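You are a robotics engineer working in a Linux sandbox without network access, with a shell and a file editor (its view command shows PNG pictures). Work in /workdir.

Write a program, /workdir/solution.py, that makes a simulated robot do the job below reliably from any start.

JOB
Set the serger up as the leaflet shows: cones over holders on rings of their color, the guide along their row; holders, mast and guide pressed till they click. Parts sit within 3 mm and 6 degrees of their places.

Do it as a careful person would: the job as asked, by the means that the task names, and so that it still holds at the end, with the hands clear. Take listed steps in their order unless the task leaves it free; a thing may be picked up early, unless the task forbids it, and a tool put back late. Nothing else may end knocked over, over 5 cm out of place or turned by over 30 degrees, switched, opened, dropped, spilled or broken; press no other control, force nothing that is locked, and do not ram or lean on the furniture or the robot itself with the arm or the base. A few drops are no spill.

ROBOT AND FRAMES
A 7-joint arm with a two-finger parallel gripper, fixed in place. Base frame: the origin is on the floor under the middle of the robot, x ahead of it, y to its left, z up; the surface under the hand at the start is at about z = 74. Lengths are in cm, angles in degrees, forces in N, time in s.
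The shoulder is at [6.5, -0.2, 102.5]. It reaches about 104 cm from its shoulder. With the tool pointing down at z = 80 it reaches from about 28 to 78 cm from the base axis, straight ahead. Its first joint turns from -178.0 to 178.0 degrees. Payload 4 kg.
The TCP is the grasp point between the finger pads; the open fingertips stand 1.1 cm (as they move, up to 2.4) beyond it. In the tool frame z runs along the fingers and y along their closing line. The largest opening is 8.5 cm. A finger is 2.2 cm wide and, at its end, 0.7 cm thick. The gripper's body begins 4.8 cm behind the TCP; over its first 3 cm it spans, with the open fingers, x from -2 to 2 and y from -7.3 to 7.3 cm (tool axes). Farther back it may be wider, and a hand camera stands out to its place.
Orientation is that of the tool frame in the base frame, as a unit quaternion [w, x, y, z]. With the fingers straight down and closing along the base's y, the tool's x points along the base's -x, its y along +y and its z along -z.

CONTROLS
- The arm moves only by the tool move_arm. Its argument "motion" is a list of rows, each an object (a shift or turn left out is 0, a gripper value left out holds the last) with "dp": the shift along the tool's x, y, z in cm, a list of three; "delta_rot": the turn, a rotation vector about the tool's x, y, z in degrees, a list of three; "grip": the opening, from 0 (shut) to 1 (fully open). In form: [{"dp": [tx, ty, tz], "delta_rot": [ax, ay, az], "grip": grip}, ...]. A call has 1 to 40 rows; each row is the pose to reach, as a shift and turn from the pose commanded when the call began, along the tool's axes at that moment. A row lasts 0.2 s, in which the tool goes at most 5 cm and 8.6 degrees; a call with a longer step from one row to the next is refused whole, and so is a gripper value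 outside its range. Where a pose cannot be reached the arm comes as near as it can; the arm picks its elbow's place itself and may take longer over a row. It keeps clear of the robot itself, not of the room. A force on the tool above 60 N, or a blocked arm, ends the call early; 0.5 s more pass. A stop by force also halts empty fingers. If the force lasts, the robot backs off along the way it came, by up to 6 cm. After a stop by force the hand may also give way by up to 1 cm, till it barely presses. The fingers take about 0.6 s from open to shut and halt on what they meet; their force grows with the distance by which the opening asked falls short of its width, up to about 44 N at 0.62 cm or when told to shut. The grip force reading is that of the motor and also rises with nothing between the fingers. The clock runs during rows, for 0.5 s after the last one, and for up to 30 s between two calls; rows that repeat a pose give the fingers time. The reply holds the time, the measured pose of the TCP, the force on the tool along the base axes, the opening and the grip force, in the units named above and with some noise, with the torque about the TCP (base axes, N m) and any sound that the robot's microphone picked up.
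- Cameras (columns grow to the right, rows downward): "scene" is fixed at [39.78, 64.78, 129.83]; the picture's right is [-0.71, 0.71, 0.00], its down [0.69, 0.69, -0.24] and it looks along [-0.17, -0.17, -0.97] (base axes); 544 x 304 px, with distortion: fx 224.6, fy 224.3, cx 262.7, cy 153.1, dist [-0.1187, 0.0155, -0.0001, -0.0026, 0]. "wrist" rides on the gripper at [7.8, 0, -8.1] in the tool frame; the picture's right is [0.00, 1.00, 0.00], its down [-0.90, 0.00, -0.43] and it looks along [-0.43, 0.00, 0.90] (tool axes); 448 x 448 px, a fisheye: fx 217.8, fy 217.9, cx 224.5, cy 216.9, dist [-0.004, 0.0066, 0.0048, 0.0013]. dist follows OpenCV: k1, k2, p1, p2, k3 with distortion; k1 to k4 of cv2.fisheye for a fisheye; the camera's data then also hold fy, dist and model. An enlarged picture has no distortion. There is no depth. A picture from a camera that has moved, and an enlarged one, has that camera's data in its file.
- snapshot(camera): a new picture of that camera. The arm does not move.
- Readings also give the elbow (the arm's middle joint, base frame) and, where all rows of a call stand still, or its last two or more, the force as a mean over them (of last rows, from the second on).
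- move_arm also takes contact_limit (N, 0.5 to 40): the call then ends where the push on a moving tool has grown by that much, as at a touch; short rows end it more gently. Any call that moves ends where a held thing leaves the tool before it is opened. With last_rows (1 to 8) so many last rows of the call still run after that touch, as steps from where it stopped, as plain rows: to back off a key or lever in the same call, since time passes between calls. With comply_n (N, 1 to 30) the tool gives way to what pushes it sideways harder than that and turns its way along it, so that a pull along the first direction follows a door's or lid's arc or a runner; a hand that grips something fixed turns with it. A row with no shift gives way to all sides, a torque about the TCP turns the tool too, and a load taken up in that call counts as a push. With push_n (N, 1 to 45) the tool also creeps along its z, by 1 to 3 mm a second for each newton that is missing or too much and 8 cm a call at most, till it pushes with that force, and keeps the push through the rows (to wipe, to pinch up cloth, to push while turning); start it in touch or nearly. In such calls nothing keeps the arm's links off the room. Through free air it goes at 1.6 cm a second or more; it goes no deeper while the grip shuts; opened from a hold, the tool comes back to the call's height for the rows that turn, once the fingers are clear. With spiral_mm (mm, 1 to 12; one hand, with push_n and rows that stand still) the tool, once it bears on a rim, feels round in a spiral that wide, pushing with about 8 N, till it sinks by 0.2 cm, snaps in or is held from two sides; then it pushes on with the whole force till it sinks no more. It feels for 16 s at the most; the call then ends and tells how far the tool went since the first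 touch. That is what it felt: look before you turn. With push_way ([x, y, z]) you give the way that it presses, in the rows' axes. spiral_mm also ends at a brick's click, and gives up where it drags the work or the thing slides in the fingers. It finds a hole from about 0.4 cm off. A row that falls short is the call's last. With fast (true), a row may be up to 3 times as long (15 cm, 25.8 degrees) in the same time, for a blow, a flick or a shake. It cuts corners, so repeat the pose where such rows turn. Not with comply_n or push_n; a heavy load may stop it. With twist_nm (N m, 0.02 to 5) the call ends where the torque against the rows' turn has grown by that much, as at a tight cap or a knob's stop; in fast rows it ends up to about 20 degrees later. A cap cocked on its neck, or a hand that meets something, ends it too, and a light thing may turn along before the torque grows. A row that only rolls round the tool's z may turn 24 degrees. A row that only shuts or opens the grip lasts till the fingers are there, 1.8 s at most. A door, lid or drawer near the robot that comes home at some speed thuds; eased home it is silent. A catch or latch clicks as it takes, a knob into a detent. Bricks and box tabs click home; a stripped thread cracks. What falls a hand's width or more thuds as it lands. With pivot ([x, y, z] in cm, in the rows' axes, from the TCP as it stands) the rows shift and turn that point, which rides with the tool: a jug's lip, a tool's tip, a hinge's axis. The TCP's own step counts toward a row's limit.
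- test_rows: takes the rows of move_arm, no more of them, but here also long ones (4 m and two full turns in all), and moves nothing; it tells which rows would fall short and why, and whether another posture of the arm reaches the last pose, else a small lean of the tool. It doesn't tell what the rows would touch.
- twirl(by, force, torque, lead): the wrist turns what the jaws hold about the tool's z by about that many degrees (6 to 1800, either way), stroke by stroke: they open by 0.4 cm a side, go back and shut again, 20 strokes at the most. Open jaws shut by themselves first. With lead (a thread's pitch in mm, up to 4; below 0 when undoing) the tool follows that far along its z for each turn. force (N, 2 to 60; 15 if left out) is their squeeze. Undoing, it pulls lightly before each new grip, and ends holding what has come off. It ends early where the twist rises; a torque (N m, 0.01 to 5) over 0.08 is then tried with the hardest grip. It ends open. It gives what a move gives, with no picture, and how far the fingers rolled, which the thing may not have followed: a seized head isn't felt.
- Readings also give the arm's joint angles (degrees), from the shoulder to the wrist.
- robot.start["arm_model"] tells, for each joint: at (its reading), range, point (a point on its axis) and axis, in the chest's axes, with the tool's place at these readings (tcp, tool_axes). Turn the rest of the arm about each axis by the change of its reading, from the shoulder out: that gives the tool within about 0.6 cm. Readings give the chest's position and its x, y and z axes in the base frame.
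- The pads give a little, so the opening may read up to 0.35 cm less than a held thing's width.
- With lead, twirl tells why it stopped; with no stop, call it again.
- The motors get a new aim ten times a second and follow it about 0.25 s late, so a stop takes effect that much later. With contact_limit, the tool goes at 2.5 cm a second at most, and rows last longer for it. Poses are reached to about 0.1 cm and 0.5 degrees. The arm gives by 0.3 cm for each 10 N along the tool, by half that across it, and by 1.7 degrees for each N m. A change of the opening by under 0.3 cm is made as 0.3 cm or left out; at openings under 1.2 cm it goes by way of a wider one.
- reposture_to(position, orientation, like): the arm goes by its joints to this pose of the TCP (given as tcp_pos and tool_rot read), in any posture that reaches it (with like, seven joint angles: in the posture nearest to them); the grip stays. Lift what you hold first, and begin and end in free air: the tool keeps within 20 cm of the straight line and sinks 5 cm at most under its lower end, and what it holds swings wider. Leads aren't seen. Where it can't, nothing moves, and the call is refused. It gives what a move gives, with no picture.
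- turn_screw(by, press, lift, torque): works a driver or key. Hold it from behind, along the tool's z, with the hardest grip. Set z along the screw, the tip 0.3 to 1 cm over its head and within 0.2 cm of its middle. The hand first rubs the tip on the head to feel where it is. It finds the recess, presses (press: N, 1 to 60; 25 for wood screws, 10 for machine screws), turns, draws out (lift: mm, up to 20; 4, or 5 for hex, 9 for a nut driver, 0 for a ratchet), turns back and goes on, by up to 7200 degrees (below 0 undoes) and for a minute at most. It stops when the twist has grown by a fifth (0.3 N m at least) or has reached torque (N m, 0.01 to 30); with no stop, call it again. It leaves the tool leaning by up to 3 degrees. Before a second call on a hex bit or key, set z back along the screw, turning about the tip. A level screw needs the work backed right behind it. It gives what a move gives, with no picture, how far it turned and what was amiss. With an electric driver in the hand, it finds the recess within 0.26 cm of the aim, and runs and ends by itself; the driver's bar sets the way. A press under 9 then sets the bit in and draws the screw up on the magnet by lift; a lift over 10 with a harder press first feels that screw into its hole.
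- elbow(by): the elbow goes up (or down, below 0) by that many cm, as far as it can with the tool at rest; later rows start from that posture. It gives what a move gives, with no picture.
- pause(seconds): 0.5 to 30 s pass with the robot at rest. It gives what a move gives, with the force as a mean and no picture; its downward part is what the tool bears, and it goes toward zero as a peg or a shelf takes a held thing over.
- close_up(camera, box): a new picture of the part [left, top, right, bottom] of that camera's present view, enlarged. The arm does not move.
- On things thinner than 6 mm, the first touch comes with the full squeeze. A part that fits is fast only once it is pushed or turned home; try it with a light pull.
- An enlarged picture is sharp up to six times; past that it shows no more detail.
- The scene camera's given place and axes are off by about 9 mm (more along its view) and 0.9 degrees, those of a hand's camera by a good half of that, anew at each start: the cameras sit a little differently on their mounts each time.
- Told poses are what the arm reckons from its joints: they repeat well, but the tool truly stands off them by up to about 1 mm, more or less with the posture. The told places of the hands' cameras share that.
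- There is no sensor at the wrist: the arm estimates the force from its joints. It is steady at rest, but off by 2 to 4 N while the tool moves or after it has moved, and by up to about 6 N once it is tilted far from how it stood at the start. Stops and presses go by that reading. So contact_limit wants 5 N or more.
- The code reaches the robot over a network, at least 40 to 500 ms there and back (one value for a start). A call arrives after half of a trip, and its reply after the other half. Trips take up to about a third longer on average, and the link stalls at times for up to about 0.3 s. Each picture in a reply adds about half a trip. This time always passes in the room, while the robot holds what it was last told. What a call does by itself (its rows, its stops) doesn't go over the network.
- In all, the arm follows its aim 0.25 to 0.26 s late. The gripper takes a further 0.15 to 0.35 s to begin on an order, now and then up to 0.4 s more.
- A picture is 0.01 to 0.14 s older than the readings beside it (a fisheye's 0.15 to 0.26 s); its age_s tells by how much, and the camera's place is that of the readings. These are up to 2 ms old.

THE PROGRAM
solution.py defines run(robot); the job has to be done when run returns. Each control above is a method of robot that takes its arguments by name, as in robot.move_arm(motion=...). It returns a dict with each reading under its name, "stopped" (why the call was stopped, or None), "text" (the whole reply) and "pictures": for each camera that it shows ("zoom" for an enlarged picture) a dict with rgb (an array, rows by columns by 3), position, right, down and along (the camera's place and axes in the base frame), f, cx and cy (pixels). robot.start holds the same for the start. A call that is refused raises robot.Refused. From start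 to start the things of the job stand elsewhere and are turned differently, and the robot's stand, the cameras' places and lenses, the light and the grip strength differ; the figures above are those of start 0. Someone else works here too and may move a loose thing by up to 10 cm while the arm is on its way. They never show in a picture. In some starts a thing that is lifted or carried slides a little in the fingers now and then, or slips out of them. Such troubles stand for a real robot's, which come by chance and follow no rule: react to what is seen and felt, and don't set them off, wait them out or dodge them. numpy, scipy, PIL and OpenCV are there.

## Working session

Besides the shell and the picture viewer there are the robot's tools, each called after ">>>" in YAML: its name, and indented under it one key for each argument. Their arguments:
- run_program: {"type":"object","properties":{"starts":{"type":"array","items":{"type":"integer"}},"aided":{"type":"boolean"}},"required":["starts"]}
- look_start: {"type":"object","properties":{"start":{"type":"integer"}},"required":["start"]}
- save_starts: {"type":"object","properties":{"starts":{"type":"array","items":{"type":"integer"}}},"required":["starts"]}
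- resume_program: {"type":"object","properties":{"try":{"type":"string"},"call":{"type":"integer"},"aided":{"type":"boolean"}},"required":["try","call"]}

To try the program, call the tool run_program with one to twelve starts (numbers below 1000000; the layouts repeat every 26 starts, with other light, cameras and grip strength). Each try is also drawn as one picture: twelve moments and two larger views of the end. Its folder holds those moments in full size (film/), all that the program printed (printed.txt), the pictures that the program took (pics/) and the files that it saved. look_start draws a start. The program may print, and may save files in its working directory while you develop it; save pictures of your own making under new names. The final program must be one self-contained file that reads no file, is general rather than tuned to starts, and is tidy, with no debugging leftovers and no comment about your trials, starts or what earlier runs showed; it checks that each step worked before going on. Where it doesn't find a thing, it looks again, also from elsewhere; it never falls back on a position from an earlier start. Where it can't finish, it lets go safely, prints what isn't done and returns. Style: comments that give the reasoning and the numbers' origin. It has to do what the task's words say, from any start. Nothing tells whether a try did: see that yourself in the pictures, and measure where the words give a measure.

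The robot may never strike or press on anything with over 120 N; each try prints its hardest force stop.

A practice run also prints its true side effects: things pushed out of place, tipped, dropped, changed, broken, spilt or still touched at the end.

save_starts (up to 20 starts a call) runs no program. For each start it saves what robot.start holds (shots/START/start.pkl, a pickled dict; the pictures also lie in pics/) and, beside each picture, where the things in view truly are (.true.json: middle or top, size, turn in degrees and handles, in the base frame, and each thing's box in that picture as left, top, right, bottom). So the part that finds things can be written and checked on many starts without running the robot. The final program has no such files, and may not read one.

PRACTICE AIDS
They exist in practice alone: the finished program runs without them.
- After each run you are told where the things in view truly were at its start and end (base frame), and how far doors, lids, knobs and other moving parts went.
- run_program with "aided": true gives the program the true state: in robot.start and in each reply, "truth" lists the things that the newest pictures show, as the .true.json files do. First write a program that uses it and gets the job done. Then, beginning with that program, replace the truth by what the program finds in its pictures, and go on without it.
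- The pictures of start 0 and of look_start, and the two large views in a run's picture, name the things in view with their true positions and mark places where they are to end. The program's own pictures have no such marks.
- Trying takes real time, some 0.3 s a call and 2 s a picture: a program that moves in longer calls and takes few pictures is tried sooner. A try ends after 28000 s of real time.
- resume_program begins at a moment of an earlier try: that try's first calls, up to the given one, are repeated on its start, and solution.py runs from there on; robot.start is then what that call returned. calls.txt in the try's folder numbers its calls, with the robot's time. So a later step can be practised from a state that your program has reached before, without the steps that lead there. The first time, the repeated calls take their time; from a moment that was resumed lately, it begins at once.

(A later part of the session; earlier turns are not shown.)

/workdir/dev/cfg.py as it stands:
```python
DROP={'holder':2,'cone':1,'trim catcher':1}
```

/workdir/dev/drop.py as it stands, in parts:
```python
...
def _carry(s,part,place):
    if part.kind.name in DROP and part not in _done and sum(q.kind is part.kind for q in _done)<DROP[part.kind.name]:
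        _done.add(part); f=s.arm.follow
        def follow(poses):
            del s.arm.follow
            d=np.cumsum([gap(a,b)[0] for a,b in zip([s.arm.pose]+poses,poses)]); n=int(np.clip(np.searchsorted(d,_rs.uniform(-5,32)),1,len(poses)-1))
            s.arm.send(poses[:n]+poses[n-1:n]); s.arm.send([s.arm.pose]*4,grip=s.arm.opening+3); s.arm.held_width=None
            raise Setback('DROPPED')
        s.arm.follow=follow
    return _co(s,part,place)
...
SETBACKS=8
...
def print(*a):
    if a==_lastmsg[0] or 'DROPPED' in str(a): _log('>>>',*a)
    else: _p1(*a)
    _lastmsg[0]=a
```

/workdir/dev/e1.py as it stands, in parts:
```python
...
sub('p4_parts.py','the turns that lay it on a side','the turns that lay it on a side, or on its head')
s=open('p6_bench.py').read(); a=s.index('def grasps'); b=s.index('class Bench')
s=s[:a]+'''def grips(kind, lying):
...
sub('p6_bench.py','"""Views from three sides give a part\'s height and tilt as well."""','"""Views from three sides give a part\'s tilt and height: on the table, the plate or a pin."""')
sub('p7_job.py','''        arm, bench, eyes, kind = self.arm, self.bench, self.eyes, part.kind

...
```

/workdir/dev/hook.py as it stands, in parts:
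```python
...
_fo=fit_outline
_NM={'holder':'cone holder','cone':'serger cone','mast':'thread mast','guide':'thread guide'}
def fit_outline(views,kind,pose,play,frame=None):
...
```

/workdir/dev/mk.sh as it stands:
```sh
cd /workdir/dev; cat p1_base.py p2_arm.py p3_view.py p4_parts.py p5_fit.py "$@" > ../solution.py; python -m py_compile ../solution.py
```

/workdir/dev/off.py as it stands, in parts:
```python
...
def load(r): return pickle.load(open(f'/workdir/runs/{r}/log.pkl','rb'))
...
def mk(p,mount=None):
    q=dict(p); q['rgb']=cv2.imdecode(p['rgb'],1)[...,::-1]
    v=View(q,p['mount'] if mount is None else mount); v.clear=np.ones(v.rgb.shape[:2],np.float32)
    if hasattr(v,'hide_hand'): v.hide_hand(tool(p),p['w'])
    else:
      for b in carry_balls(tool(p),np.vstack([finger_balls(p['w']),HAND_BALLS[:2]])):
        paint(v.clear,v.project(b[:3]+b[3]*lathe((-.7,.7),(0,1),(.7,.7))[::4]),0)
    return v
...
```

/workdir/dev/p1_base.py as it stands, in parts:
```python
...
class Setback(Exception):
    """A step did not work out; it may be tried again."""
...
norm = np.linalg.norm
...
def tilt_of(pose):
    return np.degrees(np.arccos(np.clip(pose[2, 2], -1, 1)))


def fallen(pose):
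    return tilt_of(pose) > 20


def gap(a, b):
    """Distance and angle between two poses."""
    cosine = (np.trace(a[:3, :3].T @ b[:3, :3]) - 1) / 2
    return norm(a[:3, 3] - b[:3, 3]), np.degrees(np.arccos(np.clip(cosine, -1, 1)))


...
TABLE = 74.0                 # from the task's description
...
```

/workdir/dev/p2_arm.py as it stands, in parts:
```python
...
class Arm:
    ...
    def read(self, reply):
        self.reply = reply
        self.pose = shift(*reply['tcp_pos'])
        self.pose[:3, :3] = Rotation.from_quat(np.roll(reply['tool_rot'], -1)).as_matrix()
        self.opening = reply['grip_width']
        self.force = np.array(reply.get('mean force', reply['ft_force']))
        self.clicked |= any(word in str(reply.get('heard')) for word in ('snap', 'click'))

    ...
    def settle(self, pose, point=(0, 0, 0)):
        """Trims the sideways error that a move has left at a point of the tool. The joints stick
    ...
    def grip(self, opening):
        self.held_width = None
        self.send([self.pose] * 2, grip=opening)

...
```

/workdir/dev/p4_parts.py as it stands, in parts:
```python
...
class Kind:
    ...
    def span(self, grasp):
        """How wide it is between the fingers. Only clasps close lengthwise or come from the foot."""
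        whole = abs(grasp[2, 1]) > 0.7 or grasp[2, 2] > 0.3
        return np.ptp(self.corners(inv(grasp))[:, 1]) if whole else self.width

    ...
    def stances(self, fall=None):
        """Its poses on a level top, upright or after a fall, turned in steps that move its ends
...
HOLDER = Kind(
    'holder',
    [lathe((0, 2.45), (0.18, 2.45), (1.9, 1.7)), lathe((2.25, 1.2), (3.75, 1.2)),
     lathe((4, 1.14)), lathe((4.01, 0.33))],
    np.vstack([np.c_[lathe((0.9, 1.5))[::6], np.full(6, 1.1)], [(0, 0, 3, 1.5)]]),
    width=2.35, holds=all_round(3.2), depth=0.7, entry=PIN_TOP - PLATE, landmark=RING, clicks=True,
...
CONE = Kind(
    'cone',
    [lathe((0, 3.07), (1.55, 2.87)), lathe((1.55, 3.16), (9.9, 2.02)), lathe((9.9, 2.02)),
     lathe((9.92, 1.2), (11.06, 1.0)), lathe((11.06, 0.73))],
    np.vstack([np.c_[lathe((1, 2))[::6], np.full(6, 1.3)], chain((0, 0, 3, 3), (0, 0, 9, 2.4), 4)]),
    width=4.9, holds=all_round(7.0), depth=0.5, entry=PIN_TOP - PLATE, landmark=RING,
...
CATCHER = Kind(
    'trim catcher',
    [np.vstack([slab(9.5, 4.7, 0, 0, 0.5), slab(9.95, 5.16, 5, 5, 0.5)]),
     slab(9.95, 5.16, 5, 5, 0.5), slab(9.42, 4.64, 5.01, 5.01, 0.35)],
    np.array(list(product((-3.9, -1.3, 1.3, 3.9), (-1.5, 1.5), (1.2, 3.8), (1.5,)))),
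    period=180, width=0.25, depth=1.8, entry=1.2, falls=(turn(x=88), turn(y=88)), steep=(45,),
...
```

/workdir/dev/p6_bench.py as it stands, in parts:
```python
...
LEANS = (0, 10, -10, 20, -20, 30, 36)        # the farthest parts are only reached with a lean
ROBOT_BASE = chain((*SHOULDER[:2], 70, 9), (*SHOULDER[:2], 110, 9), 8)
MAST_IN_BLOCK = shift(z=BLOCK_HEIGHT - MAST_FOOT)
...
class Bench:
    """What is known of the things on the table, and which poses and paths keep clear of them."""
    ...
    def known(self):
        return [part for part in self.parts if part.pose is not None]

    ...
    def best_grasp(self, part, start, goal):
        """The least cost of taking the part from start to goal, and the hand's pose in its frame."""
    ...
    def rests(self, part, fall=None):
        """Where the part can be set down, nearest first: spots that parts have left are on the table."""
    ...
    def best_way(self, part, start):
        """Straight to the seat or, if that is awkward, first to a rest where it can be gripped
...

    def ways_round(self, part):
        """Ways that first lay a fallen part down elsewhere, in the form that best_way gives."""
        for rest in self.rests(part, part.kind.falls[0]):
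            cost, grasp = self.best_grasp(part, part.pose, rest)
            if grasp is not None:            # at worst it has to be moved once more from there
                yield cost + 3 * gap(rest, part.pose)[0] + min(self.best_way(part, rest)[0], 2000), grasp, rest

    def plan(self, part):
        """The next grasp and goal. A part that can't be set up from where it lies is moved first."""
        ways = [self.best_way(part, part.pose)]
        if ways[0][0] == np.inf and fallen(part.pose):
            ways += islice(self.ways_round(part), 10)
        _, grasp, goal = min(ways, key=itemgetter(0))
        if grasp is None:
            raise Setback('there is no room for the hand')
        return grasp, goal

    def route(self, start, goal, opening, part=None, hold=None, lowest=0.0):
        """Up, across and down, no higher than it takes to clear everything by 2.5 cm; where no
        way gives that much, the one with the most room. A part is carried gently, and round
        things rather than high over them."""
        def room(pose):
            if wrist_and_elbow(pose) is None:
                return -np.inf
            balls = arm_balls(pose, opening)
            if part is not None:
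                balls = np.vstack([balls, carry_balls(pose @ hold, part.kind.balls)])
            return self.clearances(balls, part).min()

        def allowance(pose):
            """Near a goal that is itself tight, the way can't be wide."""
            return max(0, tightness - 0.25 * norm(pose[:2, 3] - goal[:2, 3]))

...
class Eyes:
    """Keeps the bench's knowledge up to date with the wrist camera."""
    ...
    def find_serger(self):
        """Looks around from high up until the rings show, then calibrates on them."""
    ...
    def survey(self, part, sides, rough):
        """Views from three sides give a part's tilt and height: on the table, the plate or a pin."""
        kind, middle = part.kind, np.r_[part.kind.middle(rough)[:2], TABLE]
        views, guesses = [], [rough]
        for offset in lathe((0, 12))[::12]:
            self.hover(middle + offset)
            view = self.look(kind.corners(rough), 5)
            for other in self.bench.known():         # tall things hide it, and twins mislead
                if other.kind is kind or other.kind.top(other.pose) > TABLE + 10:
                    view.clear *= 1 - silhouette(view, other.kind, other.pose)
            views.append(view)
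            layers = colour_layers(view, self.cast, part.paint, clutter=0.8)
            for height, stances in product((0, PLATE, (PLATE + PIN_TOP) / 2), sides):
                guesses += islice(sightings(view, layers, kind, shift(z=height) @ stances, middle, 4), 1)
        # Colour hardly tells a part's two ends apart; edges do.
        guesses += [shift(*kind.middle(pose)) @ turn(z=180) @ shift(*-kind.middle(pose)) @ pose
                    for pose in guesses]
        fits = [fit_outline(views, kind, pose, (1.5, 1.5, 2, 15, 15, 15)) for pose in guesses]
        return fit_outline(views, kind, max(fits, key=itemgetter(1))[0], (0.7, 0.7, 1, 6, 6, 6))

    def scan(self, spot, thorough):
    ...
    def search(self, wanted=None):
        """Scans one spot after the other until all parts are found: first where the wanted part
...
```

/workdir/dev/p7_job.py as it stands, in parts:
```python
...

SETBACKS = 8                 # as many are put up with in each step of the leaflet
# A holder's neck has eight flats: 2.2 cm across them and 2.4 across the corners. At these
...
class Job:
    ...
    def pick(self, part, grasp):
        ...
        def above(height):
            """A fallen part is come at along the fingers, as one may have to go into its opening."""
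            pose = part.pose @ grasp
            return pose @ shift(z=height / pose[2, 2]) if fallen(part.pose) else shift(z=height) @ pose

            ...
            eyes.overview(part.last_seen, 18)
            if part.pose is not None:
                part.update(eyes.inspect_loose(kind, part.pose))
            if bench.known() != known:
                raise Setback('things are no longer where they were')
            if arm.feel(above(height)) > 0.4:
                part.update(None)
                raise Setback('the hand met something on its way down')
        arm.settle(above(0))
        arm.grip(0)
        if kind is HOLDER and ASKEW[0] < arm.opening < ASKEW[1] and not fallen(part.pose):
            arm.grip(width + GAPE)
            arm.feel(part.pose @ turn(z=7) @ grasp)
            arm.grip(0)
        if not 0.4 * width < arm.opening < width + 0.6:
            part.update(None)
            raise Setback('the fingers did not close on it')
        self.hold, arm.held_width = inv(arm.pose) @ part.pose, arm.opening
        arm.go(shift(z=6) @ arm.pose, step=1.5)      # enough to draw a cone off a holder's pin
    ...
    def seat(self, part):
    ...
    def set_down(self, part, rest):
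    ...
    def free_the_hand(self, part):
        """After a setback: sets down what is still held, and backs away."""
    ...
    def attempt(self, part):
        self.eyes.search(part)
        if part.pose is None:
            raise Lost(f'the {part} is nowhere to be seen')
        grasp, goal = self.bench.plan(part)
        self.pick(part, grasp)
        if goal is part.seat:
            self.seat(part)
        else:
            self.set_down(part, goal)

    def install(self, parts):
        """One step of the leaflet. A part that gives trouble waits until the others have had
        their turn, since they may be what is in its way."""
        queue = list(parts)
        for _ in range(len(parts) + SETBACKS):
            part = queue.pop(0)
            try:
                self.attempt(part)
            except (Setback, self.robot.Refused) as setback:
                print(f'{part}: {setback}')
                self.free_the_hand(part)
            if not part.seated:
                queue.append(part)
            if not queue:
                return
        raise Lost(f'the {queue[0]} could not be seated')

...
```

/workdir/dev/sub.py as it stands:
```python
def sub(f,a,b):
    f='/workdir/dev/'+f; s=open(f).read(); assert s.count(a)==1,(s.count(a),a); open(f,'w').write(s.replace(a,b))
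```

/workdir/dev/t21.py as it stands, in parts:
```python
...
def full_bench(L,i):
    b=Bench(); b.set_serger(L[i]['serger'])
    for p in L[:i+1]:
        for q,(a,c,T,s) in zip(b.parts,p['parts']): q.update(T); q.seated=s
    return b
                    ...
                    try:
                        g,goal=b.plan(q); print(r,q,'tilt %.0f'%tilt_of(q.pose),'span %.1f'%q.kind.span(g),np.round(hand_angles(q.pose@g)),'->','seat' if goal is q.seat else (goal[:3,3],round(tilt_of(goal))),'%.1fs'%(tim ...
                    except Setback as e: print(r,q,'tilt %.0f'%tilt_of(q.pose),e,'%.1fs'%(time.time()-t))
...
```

```bash
cd /workdir/dev && python - <<'E'
from sub import sub
sub('p6_bench.py','''        kind, middle = part.kind, np.r_[part.kind.middle(rough)[:2], TABLE]
        views, guesses = [], [rough]
''','''        def fit(guess, play):
            """On its head a holder shows just one circle; rings fit that too, but less well."""
            pose, share = fit_outline(views, kind, guess, play)
            return pose, share - 0.15 * (tilt_of(pose) > 150)

        kind, middle = part.kind, np.r_[part.kind.middle(rough)[:2], TABLE]
        views, guesses = [], [rough]
''')
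sub('p6_bench.py','''        fits = [fit_outline(views, kind, pose, (1.5, 1.5, 2, 15, 15, 15)) for pose in guesses]
        return fit_outline(views, kind, max(fits, key=itemgetter(1))[0], (0.7, 0.7, 1, 6, 6, 6))
''','''        best, _ = max((fit(guess, (1.5, 1.5, 2, 15, 15, 15)) for guess in guesses), key=itemgetter(1))
        return fit(best, (0.7, 0.7, 1, 6, 6, 6))
''')
s=open('p6_bench.py').read(); a=s.index('    def ways_round('); b=s.index('    def route(')
s=s[:a]+'''    def ways_round(self, part):
        """Ways that first lay a fallen part down elsewhere, in the form that best_way gives."""
        for rest in self.rests(part, part.kind.falls[0]):
            cost, grasp = self.best_grasp(part, part.pose, rest)
            if grasp is not None:
                onward = min(self.best_way(part, rest)[0], 2000)     # at worst it is moved once more
                yield cost + 3 * gap(rest, part.pose)[0] + onward, grasp, rest

    def make_room(self, part):
        """The nearest loose cone or holder, with a grasp and a rest that take it out of the way."""
        def distance(point):
            return norm(point[:2] - part.last_seen[:2])

        loose = [other for other in self.known() if other.kind in (CONE, HOLDER) and other is not part
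                 and not other.seated and distance(other.last_seen) < HAND_RADIUS]
        for other in sorted(loose, key=lambda other: distance(other.last_seen)):
            for rest in self.rests(other):
                if distance(rest[:3, 3]) > HAND_RADIUS:
                    _, grasp = self.best_grasp(other, other.pose, rest)
                    if grasp is not None:
                        return other, grasp, rest
        raise Setback('there is no room for the hand')

    def plan(self, part):
        """The next move toward seating a part: what to pick up, the grasp and the goal."""
        ways = [self.best_way(part, part.pose)]
        if ways[0][0] == np.inf and fallen(part.pose):
            ways += islice(self.ways_round(part), 10)
        _, grasp, goal = min(ways, key=itemgetter(0))
        return self.make_room(part) if grasp is None else (part, grasp, goal)

'''+s[b:]
open('p6_bench.py','w').write(s)
sub('p6_bench.py','''ROBOT_BASE = ''','''HAND_RADIUS = 15             # the camera stands out by 10 cm, and more as the hand leans
ROBOT_BASE = ''')
sub('p7_job.py','''        grasp, goal = self.bench.plan(part)
        self.pick(part, grasp)
        if goal is part.seat:
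            self.seat(part)
        else:
            self.set_down(part, goal)
''','''        moved, grasp, goal = self.bench.plan(part)
        try:
            self.pick(moved, grasp)
            if goal is moved.seat:
                self.seat(moved)
            else:
                self.set_down(moved, goal)
        except (Setback, self.robot.Refused):
            self.free_the_hand(moved)
            raise
''')
sub('p7_job.py','''                print(f'{part}: {setback}')
                self.free_the_hand(part)
''','''                print(f'{part}: {setback}')
''')
sub('p7_job.py','SETBACKS = 8                 # as many are put up with in each step of the leaflet','SETBACKS = 10                # as many of them, or of extra moves, are put up with in each step')
sub('t21.py',"g,goal=b.plan(q); print(","q,g,goal=b.plan(q); print(")
E
python t21.py 047; cat > t23.py <<'E'
# replays logged surveys with the present code
__name__='x'
exec(open('t21.py').read())
def replay(r,i):
    L=load(r); b=full_bench(L,i); e=Eyes.__new__(Eyes); e.bench=b; e.cast=L[i]['white']; it=iter(L[i-2:i+1])
    e.hover=lambda s:None; e.look=lambda *a:mk(next(it))
    q=[h for h in b.holders if h.pose is None][0]; k=HOLDER
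    rough=L[i]['args'][0][1]; P,sh=e.survey(q,[k.stances(f) for f in [None,*k.falls]],rough)
    t=min([t for t in L[i]['truth'] if t['name']=='cone holder'],key=lambda t:norm(k.middle(P)-t['centre']))
    print(r,i,'share %.2f'%sh,k.middle(P),round(tilt_of(P)),'true',t['centre'],t['tilt'],flush=True)
for a in (('039_start109',37),('041_start109',36),('047_start15',126)): replay(*a)
for r in ('036_start3','047_start15'):
    L=load(r); n=0
    for i,p in enumerate(L):
        if 'survey' in p['tag'] and 'survey' in L[i-2]['tag'] and 'survey' in L[i-1]['tag'] and p.get('args') and p['args'][0][0]=='holder' and np.allclose(p['args'][0][1],L[i-2]['args'][0][1]):
            if any(t['name']=='cone holder' and t['centre'][2]>81 and norm(HOLDER.middle(p['args'][0][1])[:2]-t['centre'][:2])<4 for t in p['truth']) and n<2: replay(r,i); n+=1
E
python t23.py
```

```text
047_start12 yellow cone tilt 0 span 4.9 [45. -0. -0.] -> (array([39.95, 47.9 , 74.  ]), 0) 8.1s
047_start15 holder tilt 167 span 4.9 [-11.  57. -25.] -> (array([60.3 , 25.65, 76.61]), 113) 37.0s
047_start15 holder tilt 166 there is no room for the hand 11.6s
047_start4 blue cone tilt 91 there is no room for the hand 1.7s
039_start109 37 share 0.74 [74.95 41.38 76.12] 178 true [75.0, 41.4, 76.0] 180
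041_start109 36 share 0.68 [74.98 41.38 76.11] 179 true [75.0, 41.4, 76.0] 180
047_start15 126 share 0.37 [51.17 11.14 76.44] 3 true [57.1, 12.4, 79.0] 113
036_start3 51 share 0.46 [31.38 46.51 82.05] 2 true [31.2, 46.7, 81.7] 1
036_start3 197 share 0.48 [31.15 46.78 81.68] 2 true [31.1, 46.7, 81.7] 1
047_start15 234 share 0.48 [55.56 16.98 80.74] 1 true [55.1, 16.1, 82.7] 4
```

```bash
cd /workdir/dev && cat > t24.py <<'E'
import glob,re,numpy as np,collections,sys
D=collections.defaultdict(list)
for f in sorted(glob.glob('/workdir/runs/0[34][0-9]_*/log.txt')):
    ins=False; last=None
    for line in open(f):
        if line.startswith('     fit'):
            if ins: last=line
            continue
        if last:
            m=re.match(r'\s+fit (.*?) ([\d.]+) at \[(.*?)\] tilt ([\d.]+).*truth off \[(.*?)\] tilt (\d+)',last)
            if m and float(m[4])<150:
                off=np.linalg.norm([float(x) for x in m[5].split()]); D[m[1],off<2.5 and abs(float(m[4])-float(m[6]))<30].append(float(m[2]))
            last=None
        ins='survey>look' in line
for k in sorted(D): v=np.sort(D[k]); print(k,len(v),v[:7] if k[1] else v[-9:])
E
python t24.py; cat > cat.py <<'E'
def _work(s):
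    b=s.bench; s.eyes.find_serger(); s.eyes.search(); s.install([b.catcher])
Job.work=_work
class _Few(set):
    n=0
    def add(s,p):
        s.n+=1
        if s.n>=3: set.add(s,p)
_done=_Few(); SETBACKS=12
E
echo "DROP={'trim catcher':1}" > cfg.py; sed -i 's/    if part.kind.name in DROP and part not in _done/    if not fallen(part.pose) and part.kind.name in DROP and part not in _done/' drop.py; sh mk.sh p6_bench.py p7_job.py hook.py cfg.py drop.py cat.py
```

```text
('cone', False) 40 [0.43 0.43 0.43 0.43 0.44 0.44 0.45 0.46 0.47]
('cone', True) 23 [0.52 0.53 0.6  0.61 0.62 0.63 0.63]
('guide', True) 7 [0.75 0.8  0.8  0.81 0.81 0.82 0.84]
('holder', np.False_) 120 [0.36 0.38 0.38 0.4  0.44 0.46 0.48 0.49 0.49]
('holder', True) 29 [0.46 0.47 0.51 0.56 0.56 0.58 0.6 ]
('mast', np.False_) 7 [0.38 0.41 0.42 0.42 0.43 0.56 0.62]
('mast', True) 24 [0.54 0.57 0.59 0.59 0.62 0.63 0.64]
('trim catcher', True) 6 [0.81 0.83 0.84 0.84 0.86 0.88]
```

>>> run_program:
  starts: [1,2,4,27,28,30]
  aided: true

```text
start 1: the program ran to its end; ended at 249 s after 94 calls; force stops 0; side effects: none; picture: runs/048_start1/film.png
truly, at the start (base frame, cm): serger cone middle [40.2, 24.3, 79.6], turned -55.0 degrees; serger cone middle [67.7, 36.5, 79.6], turned 62.0 degrees; serger cone middle [42.0, 43.1, 79.6], turned 38.0 degrees; serger cone middle [54.4, 36.4, 79.6], turned -39.0 degrees; trim catcher middle [53.2, -51.1, 76.5], turned 37.0 degrees; cone holder middle [46.1, 9.8, 76.0], turned 124.0 degrees; cone holder middle [51.5, 20.1, 76.0], turned -15.0 degrees; cone holder middle [61.0, 11.2, 76.0], turned 38.0 degrees; cone holder middle [71.3, 9.5, 76.0], turned -147.0 degrees; thread mast middle [63.1, 24.5, 87.0], turned -95.0 degrees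; thread guide middle [50.3, -34.9, 75.2], turned 0.0 degrees
truly, at the end (base frame, cm): serger cone middle [40.2, 24.3, 79.6], turned -55.0 degrees; serger cone middle [67.7, 36.5, 79.6], turned 62.0 degrees; serger cone middle [42.0, 43.1, 79.6], turned 38.0 degrees; serger cone middle [54.4, 36.4, 79.6], turned -39.0 degrees; trim catcher middle [48.5, -25.8, 77.5], turned -1.0 degrees; cone holder middle [46.1, 9.8, 76.0], turned 124.0 degrees; cone holder middle [51.5, 20.1, 76.0], turned -15.0 degrees; cone holder middle [61.0, 11.2, 76.0], turned 38.0 degrees; cone holder middle [71.3, 9.5, 76.0], turned -147.0 degrees; thread mast middle [63.1, 24.5, 87.0], turned -95.0 degrees; thread guide middle [50.3, -34.9, 75.2], turned 0.0 degrees
Not in place: mast, yellow cone, red cone, green cone, blue cone, guide, holder, holder, holder, holder

start 2: the program ran to its end; ended at 285 s after 153 calls; force stops 0; side effects: none; picture: runs/048_start2/film.png
truly, at the start (base frame, cm): serger cone middle [91.6, 5.5, 79.6], turned 178.0 degrees; serger cone middle [70.9, 14.0, 79.6], turned 119.0 degrees; serger cone middle [57.8, 1.4, 79.6], turned -35.0 degrees; serger cone middle [79.7, 8.7, 79.6], turned -149.0 degrees; trim catcher middle [39.1, -53.5, 76.5], turned -152.0 degrees; cone holder middle [53.3, -7.7, 76.0], turned 77.0 degrees; cone holder middle [58.0, 13.4, 76.0], turned 146.0 degrees; cone holder middle [62.4, -13.6, 76.0], turned 91.0 degrees; cone holder middle [78.2, -8.7, 76.0], turned 119.0 degrees; thread mast middle [73.8, -0.2, 87.0], turned -136.0 degrees; thread guide middle [45.0, -45.3, 75.2], turned 142.0 degrees
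truly, at the end (base frame, cm): serger cone middle [91.6, 5.5, 79.6], turned 178.0 degrees; serger cone middle [70.9, 14.0, 79.6], turned 119.0 degrees; serger cone middle [57.8, 1.4, 79.6], turned -35.0 degrees; serger cone middle [79.7, 8.7, 79.6], turned -149.0 degrees; trim catcher middle [30.1, -31.2, 77.5], turned 136.0 degrees; cone holder middle [53.3, -7.7, 76.0], turned 77.0 degrees; cone holder middle [58.0, 13.4, 76.0], turned 146.0 degrees; cone holder middle [62.4, -13.6, 76.0], turned 91.0 degrees; cone holder middle [78.2, -8.7, 76.0], turned 119.0 degrees; thread mast middle [73.8, -0.2, 87.0], turned -136.0 degrees; thread guide middle [45.0, -45.3, 75.2], turned 142.0 degrees
Not in place: mast, yellow cone, red cone, green cone, blue cone, guide, holder, holder, holder, holder

start 4: the program ran to its end; ended at 434 s after 148 calls; force stops 0; side effects: none; picture: runs/048_start4/film.png
truly, at the start (base frame, cm): serger cone middle [48.6, 46.4, 79.6], turned 168.0 degrees; serger cone middle [36.1, 51.3, 79.6], turned 159.0 degrees; serger cone middle [35.7, 40.9, 79.6], turned 62.0 degrees; serger cone middle [64.4, 52.9, 79.6], turned 177.0 degrees; trim catcher middle [46.4, -22.1, 76.5], turned 130.0 degrees; cone holder middle [51.5, 25.5, 76.0], turned 139.0 degrees; cone holder middle [38.3, 24.4, 76.0], turned -15.0 degrees; cone holder middle [53.6, 37.1, 76.0], turned -96.0 degrees; cone holder middle [66.5, 30.0, 76.0], turned -108.0 degrees; thread mast middle [64.1, 41.7, 87.0], turned -96.0 degrees; thread guide middle [62.5, -22.2, 75.2], turned 112.0 degrees
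truly, at the end (base frame, cm): serger cone middle [48.6, 46.4, 79.6], turned 168.0 degrees; serger cone middle [36.1, 51.3, 79.6], turned 159.0 degrees; serger cone middle [35.7, 40.9, 79.6], turned 62.0 degrees; serger cone middle [64.4, 52.9, 79.6], turned 177.0 degrees; trim catcher middle [43.3, -10.7, 77.5], turned -179.0 degrees; cone holder middle [51.5, 25.5, 76.0], turned 139.0 degrees; cone holder middle [38.3, 24.4, 76.0], turned -15.0 degrees; cone holder middle [53.6, 37.1, 76.0], turned -96.0 degrees; cone holder middle [66.5, 30.0, 76.0], turned -108.0 degrees; thread mast middle [64.1, 41.7, 87.0], turned -96.0 degrees; thread guide middle [62.5, -22.2, 75.2], turned 112.0 degrees
Not in place: mast, yellow cone, red cone, green cone, blue cone, guide, holder, holder, holder, holder

start 27: the program ran to its end; ended at 655 s after 228 calls; force stops 0; side effects: none; picture: runs/048_start27/film.png
truly, at the start (base frame, cm): serger cone middle [40.2, 24.3, 79.6], turned -55.0 degrees; serger cone middle [67.7, 36.5, 79.6], turned 62.0 degrees; serger cone middle [42.0, 43.1, 79.6], turned 38.0 degrees; serger cone middle [54.4, 36.4, 79.6], turned -39.0 degrees; trim catcher middle [53.2, -51.1, 76.5], turned 37.0 degrees; cone holder middle [46.1, 9.8, 76.0], turned 124.0 degrees; cone holder middle [51.5, 20.1, 76.0], turned -15.0 degrees; cone holder middle [61.0, 11.2, 76.0], turned 38.0 degrees; cone holder middle [71.3, 9.5, 76.0], turned -147.0 degrees; thread mast middle [63.1, 24.5, 87.0], turned -95.0 degrees; thread guide middle [50.3, -34.9, 75.2], turned 0.0 degrees; mast block middle [63.1, 24.5, 75.7], turned -95.0 degrees
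truly, at the end (base frame, cm): serger cone middle [40.2, 24.3, 79.6], turned -55.0 degrees; serger cone middle [67.7, 36.5, 79.6], turned 62.0 degrees; serger cone middle [42.0, 43.1, 79.6], turned 38.0 degrees; serger cone middle [54.4, 36.4, 79.6], turned -39.0 degrees; trim catcher middle [48.3, -25.7, 77.5], turned -179.0 degrees; cone holder middle [46.1, 9.8, 76.0], turned 124.0 degrees; cone holder middle [51.5, 20.1, 76.0], turned -15.0 degrees; cone holder middle [61.0, 11.2, 76.0], turned 38.0 degrees; cone holder middle [71.3, 9.5, 76.0], turned -147.0 degrees; thread mast middle [63.1, 24.5, 87.0], turned -95.0 degrees; thread guide middle [50.3, -34.9, 75.2], turned 0.0 degrees
trim catcher: things are no longer where they were
Not in place: mast, yellow cone, red cone, green cone, blue cone, guide, holder, holder, holder, holder

start 28: the program ran to its end; ended at 366 s after 165 calls; force stops 0; side effects: none; picture: runs/048_start28/film.png
truly, at the start (base frame, cm): serger cone middle [91.6, 5.5, 79.6], turned 178.0 degrees; serger cone middle [70.9, 14.0, 79.6], turned 119.0 degrees; serger cone middle [57.8, 1.4, 79.6], turned -35.0 degrees; serger cone middle [79.7, 8.7, 79.6], turned -149.0 degrees; trim catcher middle [39.1, -53.5, 76.5], turned -152.0 degrees; cone holder middle [53.3, -7.7, 76.0], turned 77.0 degrees; cone holder middle [58.0, 13.4, 76.0], turned 146.0 degrees; cone holder middle [62.4, -13.6, 76.0], turned 91.0 degrees; cone holder middle [78.2, -8.7, 76.0], turned 119.0 degrees; thread mast middle [73.8, -0.2, 87.0], turned -136.0 degrees; thread guide middle [45.0, -45.3, 75.2], turned 142.0 degrees; mast block middle [73.8, -0.2, 75.7], turned -136.0 degrees
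truly, at the end (base frame, cm): serger cone middle [91.6, 5.5, 79.6], turned 178.0 degrees; serger cone middle [70.9, 14.0, 79.6], turned 119.0 degrees; serger cone middle [57.8, 1.4, 79.6], turned -35.0 degrees; serger cone middle [79.7, 8.7, 79.6], turned -149.0 degrees; trim catcher middle [30.1, -31.1, 77.5], turned -44.0 degrees; cone holder middle [53.3, -7.7, 76.0], turned 77.0 degrees; cone holder middle [58.0, 13.4, 76.0], turned 146.0 degrees; cone holder middle [62.4, -13.6, 76.0], turned 91.0 degrees; cone holder middle [78.2, -8.7, 76.0], turned 119.0 degrees; thread mast middle [73.8, -0.2, 87.0], turned -136.0 degrees; thread guide middle [45.0, -45.3, 75.2], turned 142.0 degrees
Not in place: mast, yellow cone, red cone, green cone, blue cone, guide, holder, holder, holder, holder

start 30: the program ran to its end; ended at 439 s after 147 calls; force stops 0; side effects: none; picture: runs/048_start30/film.png
truly, at the start (base frame, cm): serger cone middle [48.6, 46.4, 79.6], turned 168.0 degrees; serger cone middle [36.1, 51.3, 79.6], turned 159.0 degrees; serger cone middle [35.7, 40.9, 79.6], turned 62.0 degrees; serger cone middle [64.4, 52.9, 79.6], turned 177.0 degrees; trim catcher middle [46.4, -22.1, 76.5], turned 130.0 degrees; cone holder middle [51.5, 25.5, 76.0], turned 139.0 degrees; cone holder middle [38.3, 24.4, 76.0], turned -15.0 degrees; cone holder middle [53.6, 37.1, 76.0], turned -96.0 degrees; cone holder middle [66.5, 30.0, 76.0], turned -108.0 degrees; thread mast middle [64.1, 41.7, 87.0], turned -96.0 degrees; thread guide middle [62.5, -22.2, 75.2], turned 112.0 degrees
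truly, at the end (base frame, cm): serger cone middle [48.6, 46.4, 79.6], turned 168.0 degrees; serger cone middle [36.1, 51.3, 79.6], turned 159.0 degrees; serger cone middle [35.7, 40.9, 79.6], turned 62.0 degrees; serger cone middle [64.4, 52.9, 79.6], turned 177.0 degrees; trim catcher middle [43.3, -10.8, 77.5], turned -180.0 degrees; cone holder middle [51.5, 25.5, 76.0], turned 139.0 degrees; cone holder middle [38.3, 24.4, 76.0], turned -15.0 degrees; cone holder middle [53.6, 37.1, 76.0], turned -96.0 degrees; cone holder middle [66.5, 30.0, 76.0], turned -108.0 degrees; thread mast middle [64.1, 41.7, 87.0], turned -96.0 degrees; thread guide middle [62.5, -22.2, 75.2], turned 112.0 degrees
Not in place: mast, yellow cone, red cone, green cone, blue cone, guide, holder, holder, holder, holder
```

```bash
cd /workdir/dev && for f in ../runs/048_*/log.txt; do awk '/DROPPED/{printf "DROP "} /pick>grip/&&/ f[2-5][0-9]/{for(i=1;i<=NF;i++) if($i~/^w[0-9]/) printf "%s/%s ",$i,$(i+1)} END{print ""}' $f; done; cat p3_view.py | head -0; python - <<'E'
import pickle
L=pickle.load(open('/workdir/runs/048_start27/log.pkl','rb'))
print([t for t in L[-1]['truth'] if t['name']=='trim catcher'])
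E
```

```text
w0.31/f33 DROP w0.29/f34 
w0.33/f40 DROP w0.33/f39 DROP w0.33/f39 DROP w0.3/f40 w0.33/f40 
w0.32/f37 DROP w0.28/f37 w0.32/f37 DROP w0.32/f38 DROP w0.28/f36 w0.32/f37 
w0.32/f34 DROP w0.32/f34 DROP w0.32/f34 w0.32/f34 DROP w0.32/f34 
w0.32/f36 DROP w0.32/f36 DROP w0.32/f36 DROP w0.32/f36 
w0.32/f37 DROP w0.32/f37 DROP w0.32/f36 DROP w0.32/f36 
[{'name': 'trim catcher', 'centre': [48.3, -25.7, 77.5], 'size': [10.0, 5.2, 5.0], 'yaw': -179.0, 'tilt': 0, 'foot_top_z': [75.0, 80.0]}]
```

```bash
cd /workdir/dev && python - <<'E'
from sub import sub
sub('p7_job.py','''        arm.settle(above(0))
        arm.grip(0)
''','''        arm.settle(above(0))
        arm.grip(width - 0.35 if kind is CATCHER else 0)     # a clasp gives the thin box half the force
''')
E
cat > cat.py <<'E'
def _work(s):
    b=s.bench; s.eyes.find_serger(); s.eyes.search(); s.install([b.catcher])
    for p in b.parts:
        if p is not b.catcher: p.seated=True
Job.work=_work
class _Few(set):
    def add(s,p): pass
_done=_Few(); SETBACKS=14; _pl=Bench.plan; _gr=grasps
def _plan(s,part):
    global grasps
    if fallen(part.pose) and part not in _done:
        set.add(_done,part)
        grasps=lambda k,p: (g for g in _gr(k,p) if p is not part.pose or k.span(g[1])>2)
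    try: return _pl(s,part)
    finally: grasps=_gr
Bench.plan=_plan
E
sh mk.sh p6_bench.py p7_job.py hook.py cfg.py drop.py cat.py
```

```text
(no output)
```

>>> run_program:
  starts: [1,2,4]
  aided: true

```text
start 1: the program ran to its end; ended at 410 s after 151 calls; force stops 0; side effects: none; picture: runs/049_start1/film.png
truly, at the start (base frame, cm): serger cone middle [40.2, 24.3, 79.6], turned -55.0 degrees; serger cone middle [67.7, 36.5, 79.6], turned 62.0 degrees; serger cone middle [42.0, 43.1, 79.6], turned 38.0 degrees; serger cone middle [54.4, 36.4, 79.6], turned -39.0 degrees; trim catcher middle [53.2, -51.1, 76.5], turned 37.0 degrees; cone holder middle [46.1, 9.8, 76.0], turned 124.0 degrees; cone holder middle [51.5, 20.1, 76.0], turned -15.0 degrees; cone holder middle [61.0, 11.2, 76.0], turned 38.0 degrees; cone holder middle [71.3, 9.5, 76.0], turned -147.0 degrees; thread mast middle [63.1, 24.5, 87.0], turned -95.0 degrees; thread guide middle [50.3, -34.9, 75.2], turned 0.0 degrees
truly, at the end (base frame, cm): serger cone middle [40.2, 24.3, 79.6], turned -55.0 degrees; serger cone middle [67.7, 36.5, 79.6], turned 62.0 degrees; serger cone middle [42.0, 43.1, 79.6], turned 38.0 degrees; serger cone middle [54.4, 36.4, 79.6], turned -39.0 degrees; trim catcher middle [48.4, -25.8, 77.5], turned 1.0 degrees; cone holder middle [46.1, 9.8, 76.0], turned 124.0 degrees; cone holder middle [51.5, 20.1, 76.0], turned -15.0 degrees; cone holder middle [61.0, 11.2, 76.0], turned 38.0 degrees; cone holder middle [71.3, 9.5, 76.0], turned -147.0 degrees; thread mast middle [63.1, 24.5, 87.0], turned -95.0 degrees; thread guide middle [50.3, -34.9, 75.2], turned 0.0 degrees
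The serger is set up.

start 2: the program ran to its end; ended at 432 s after 170 calls; force stops 0; side effects: none; picture: runs/049_start2/film.png
truly, at the start (base frame, cm): serger cone middle [91.6, 5.5, 79.6], turned 178.0 degrees; serger cone middle [70.9, 14.0, 79.6], turned 119.0 degrees; serger cone middle [57.8, 1.4, 79.6], turned -35.0 degrees; serger cone middle [79.7, 8.7, 79.6], turned -149.0 degrees; trim catcher middle [39.1, -53.5, 76.5], turned -152.0 degrees; cone holder middle [53.3, -7.7, 76.0], turned 77.0 degrees; cone holder middle [58.0, 13.4, 76.0], turned 146.0 degrees; cone holder middle [62.4, -13.6, 76.0], turned 91.0 degrees; cone holder middle [78.2, -8.7, 76.0], turned 119.0 degrees; thread mast middle [73.8, -0.2, 87.0], turned -136.0 degrees; thread guide middle [45.0, -45.3, 75.2], turned 142.0 degrees
truly, at the end (base frame, cm): serger cone middle [91.6, 5.5, 79.6], turned 178.0 degrees; serger cone middle [70.9, 14.0, 79.6], turned 119.0 degrees; serger cone middle [57.8, 1.4, 79.6], turned -35.0 degrees; serger cone middle [79.7, 8.7, 79.6], turned -149.0 degrees; trim catcher middle [30.0, -31.1, 78.1], turned 133.0 degrees; cone holder middle [53.3, -7.7, 76.0], turned 77.0 degrees; cone holder middle [58.0, 13.4, 76.0], turned 146.0 degrees; cone holder middle [62.4, -13.6, 76.0], turned 91.0 degrees; cone holder middle [78.2, -8.7, 76.0], turned 119.0 degrees; thread mast middle [73.8, -0.2, 87.0], turned -136.0 degrees; thread guide middle [45.0, -45.3, 75.2], turned 142.0 degrees
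trim catcher: there is no room for the hand
LOST the trim catcher could not be seated
The serger is set up.

start 4: the program ran to its end; ended at 699 s after 302 calls; force stops 0; side effects: none; picture: runs/049_start4/film.png
truly, at the start (base frame, cm): serger cone middle [48.6, 46.4, 79.6], turned 168.0 degrees; serger cone middle [36.1, 51.3, 79.6], turned 159.0 degrees; serger cone middle [35.7, 40.9, 79.6], turned 62.0 degrees; serger cone middle [64.4, 52.9, 79.6], turned 177.0 degrees; trim catcher middle [46.4, -22.1, 76.5], turned 130.0 degrees; cone holder middle [51.5, 25.5, 76.0], turned 139.0 degrees; cone holder middle [38.3, 24.4, 76.0], turned -15.0 degrees; cone holder middle [53.6, 37.1, 76.0], turned -96.0 degrees; cone holder middle [66.5, 30.0, 76.0], turned -108.0 degrees; thread mast middle [64.1, 41.7, 87.0], turned -96.0 degrees; thread guide middle [62.5, -22.2, 75.2], turned 112.0 degrees
truly, at the end (base frame, cm): serger cone middle [48.6, 46.4, 79.6], turned 168.0 degrees; serger cone middle [36.1, 51.3, 79.6], turned 159.0 degrees; serger cone middle [35.7, 40.9, 79.6], turned 62.0 degrees; serger cone middle [64.4, 52.9, 79.6], turned 177.0 degrees; trim catcher middle [43.3, -10.6, 77.5], turned -178.0 degrees; cone holder middle [51.5, 25.5, 76.0], turned 139.0 degrees; cone holder middle [38.3, 24.4, 76.0], turned -15.0 degrees; cone holder middle [53.6, 37.1, 76.0], turned -96.0 degrees; cone holder middle [66.5, 30.0, 76.0], turned -108.0 degrees; thread mast middle [64.1, 41.7, 87.0], turned -96.0 degrees; thread guide middle [62.5, -22.2, 75.2], turned 112.0 degrees
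The serger is set up.
```

```bash
cd /workdir/dev && for f in ../runs/049_*/log.txt; do awk '/DROPPED/{printf "DROP "} /pick>grip/&&/ f[1-5][0-9]/{for(i=1;i<=NF;i++) if($i~/^w[0-9]/) printf "%s/%s ",$i,$(i+1)} END{print ""}' $f; done
```

```text
w0.29/f34 DROP w4.99/f19 w0.31/f34 w0.31/f33 
w0.33/f40 DROP w0.33/f40 DROP w0.3/f40 DROP w0.33/f40 DROP 
w0.32/f37 DROP w0.32/f37 DROP w0.27/f37 DROP w0.32/f36 DROP w0.27/f36 DROP w0.32/f37 DROP w5.0/f20 w0.27/f37 w0.27/f36 w0.32/f37 
```

```bash
cd /workdir && cat dev/mk.sh && sh dev/mk.sh p6_bench.py p7_job.py && wc solution.py && awk 'length>110{print FILENAME": "FNR": "length}' solution.py; grep -n -i -E "truth|pickle|open\(|DROP|debug|trial|start [0-9]" solution.py
```

```text
cd /workdir/dev; cat p1_base.py p2_arm.py p3_view.py p4_parts.py p5_fit.py "$@" > ../solution.py; python -m py_compile ../solution.py
 1458  8946 71376 solution.py
solution.py: 991: 111
1195:            # In a single view, a guide that has dropped on its side passes for an upright one.
```

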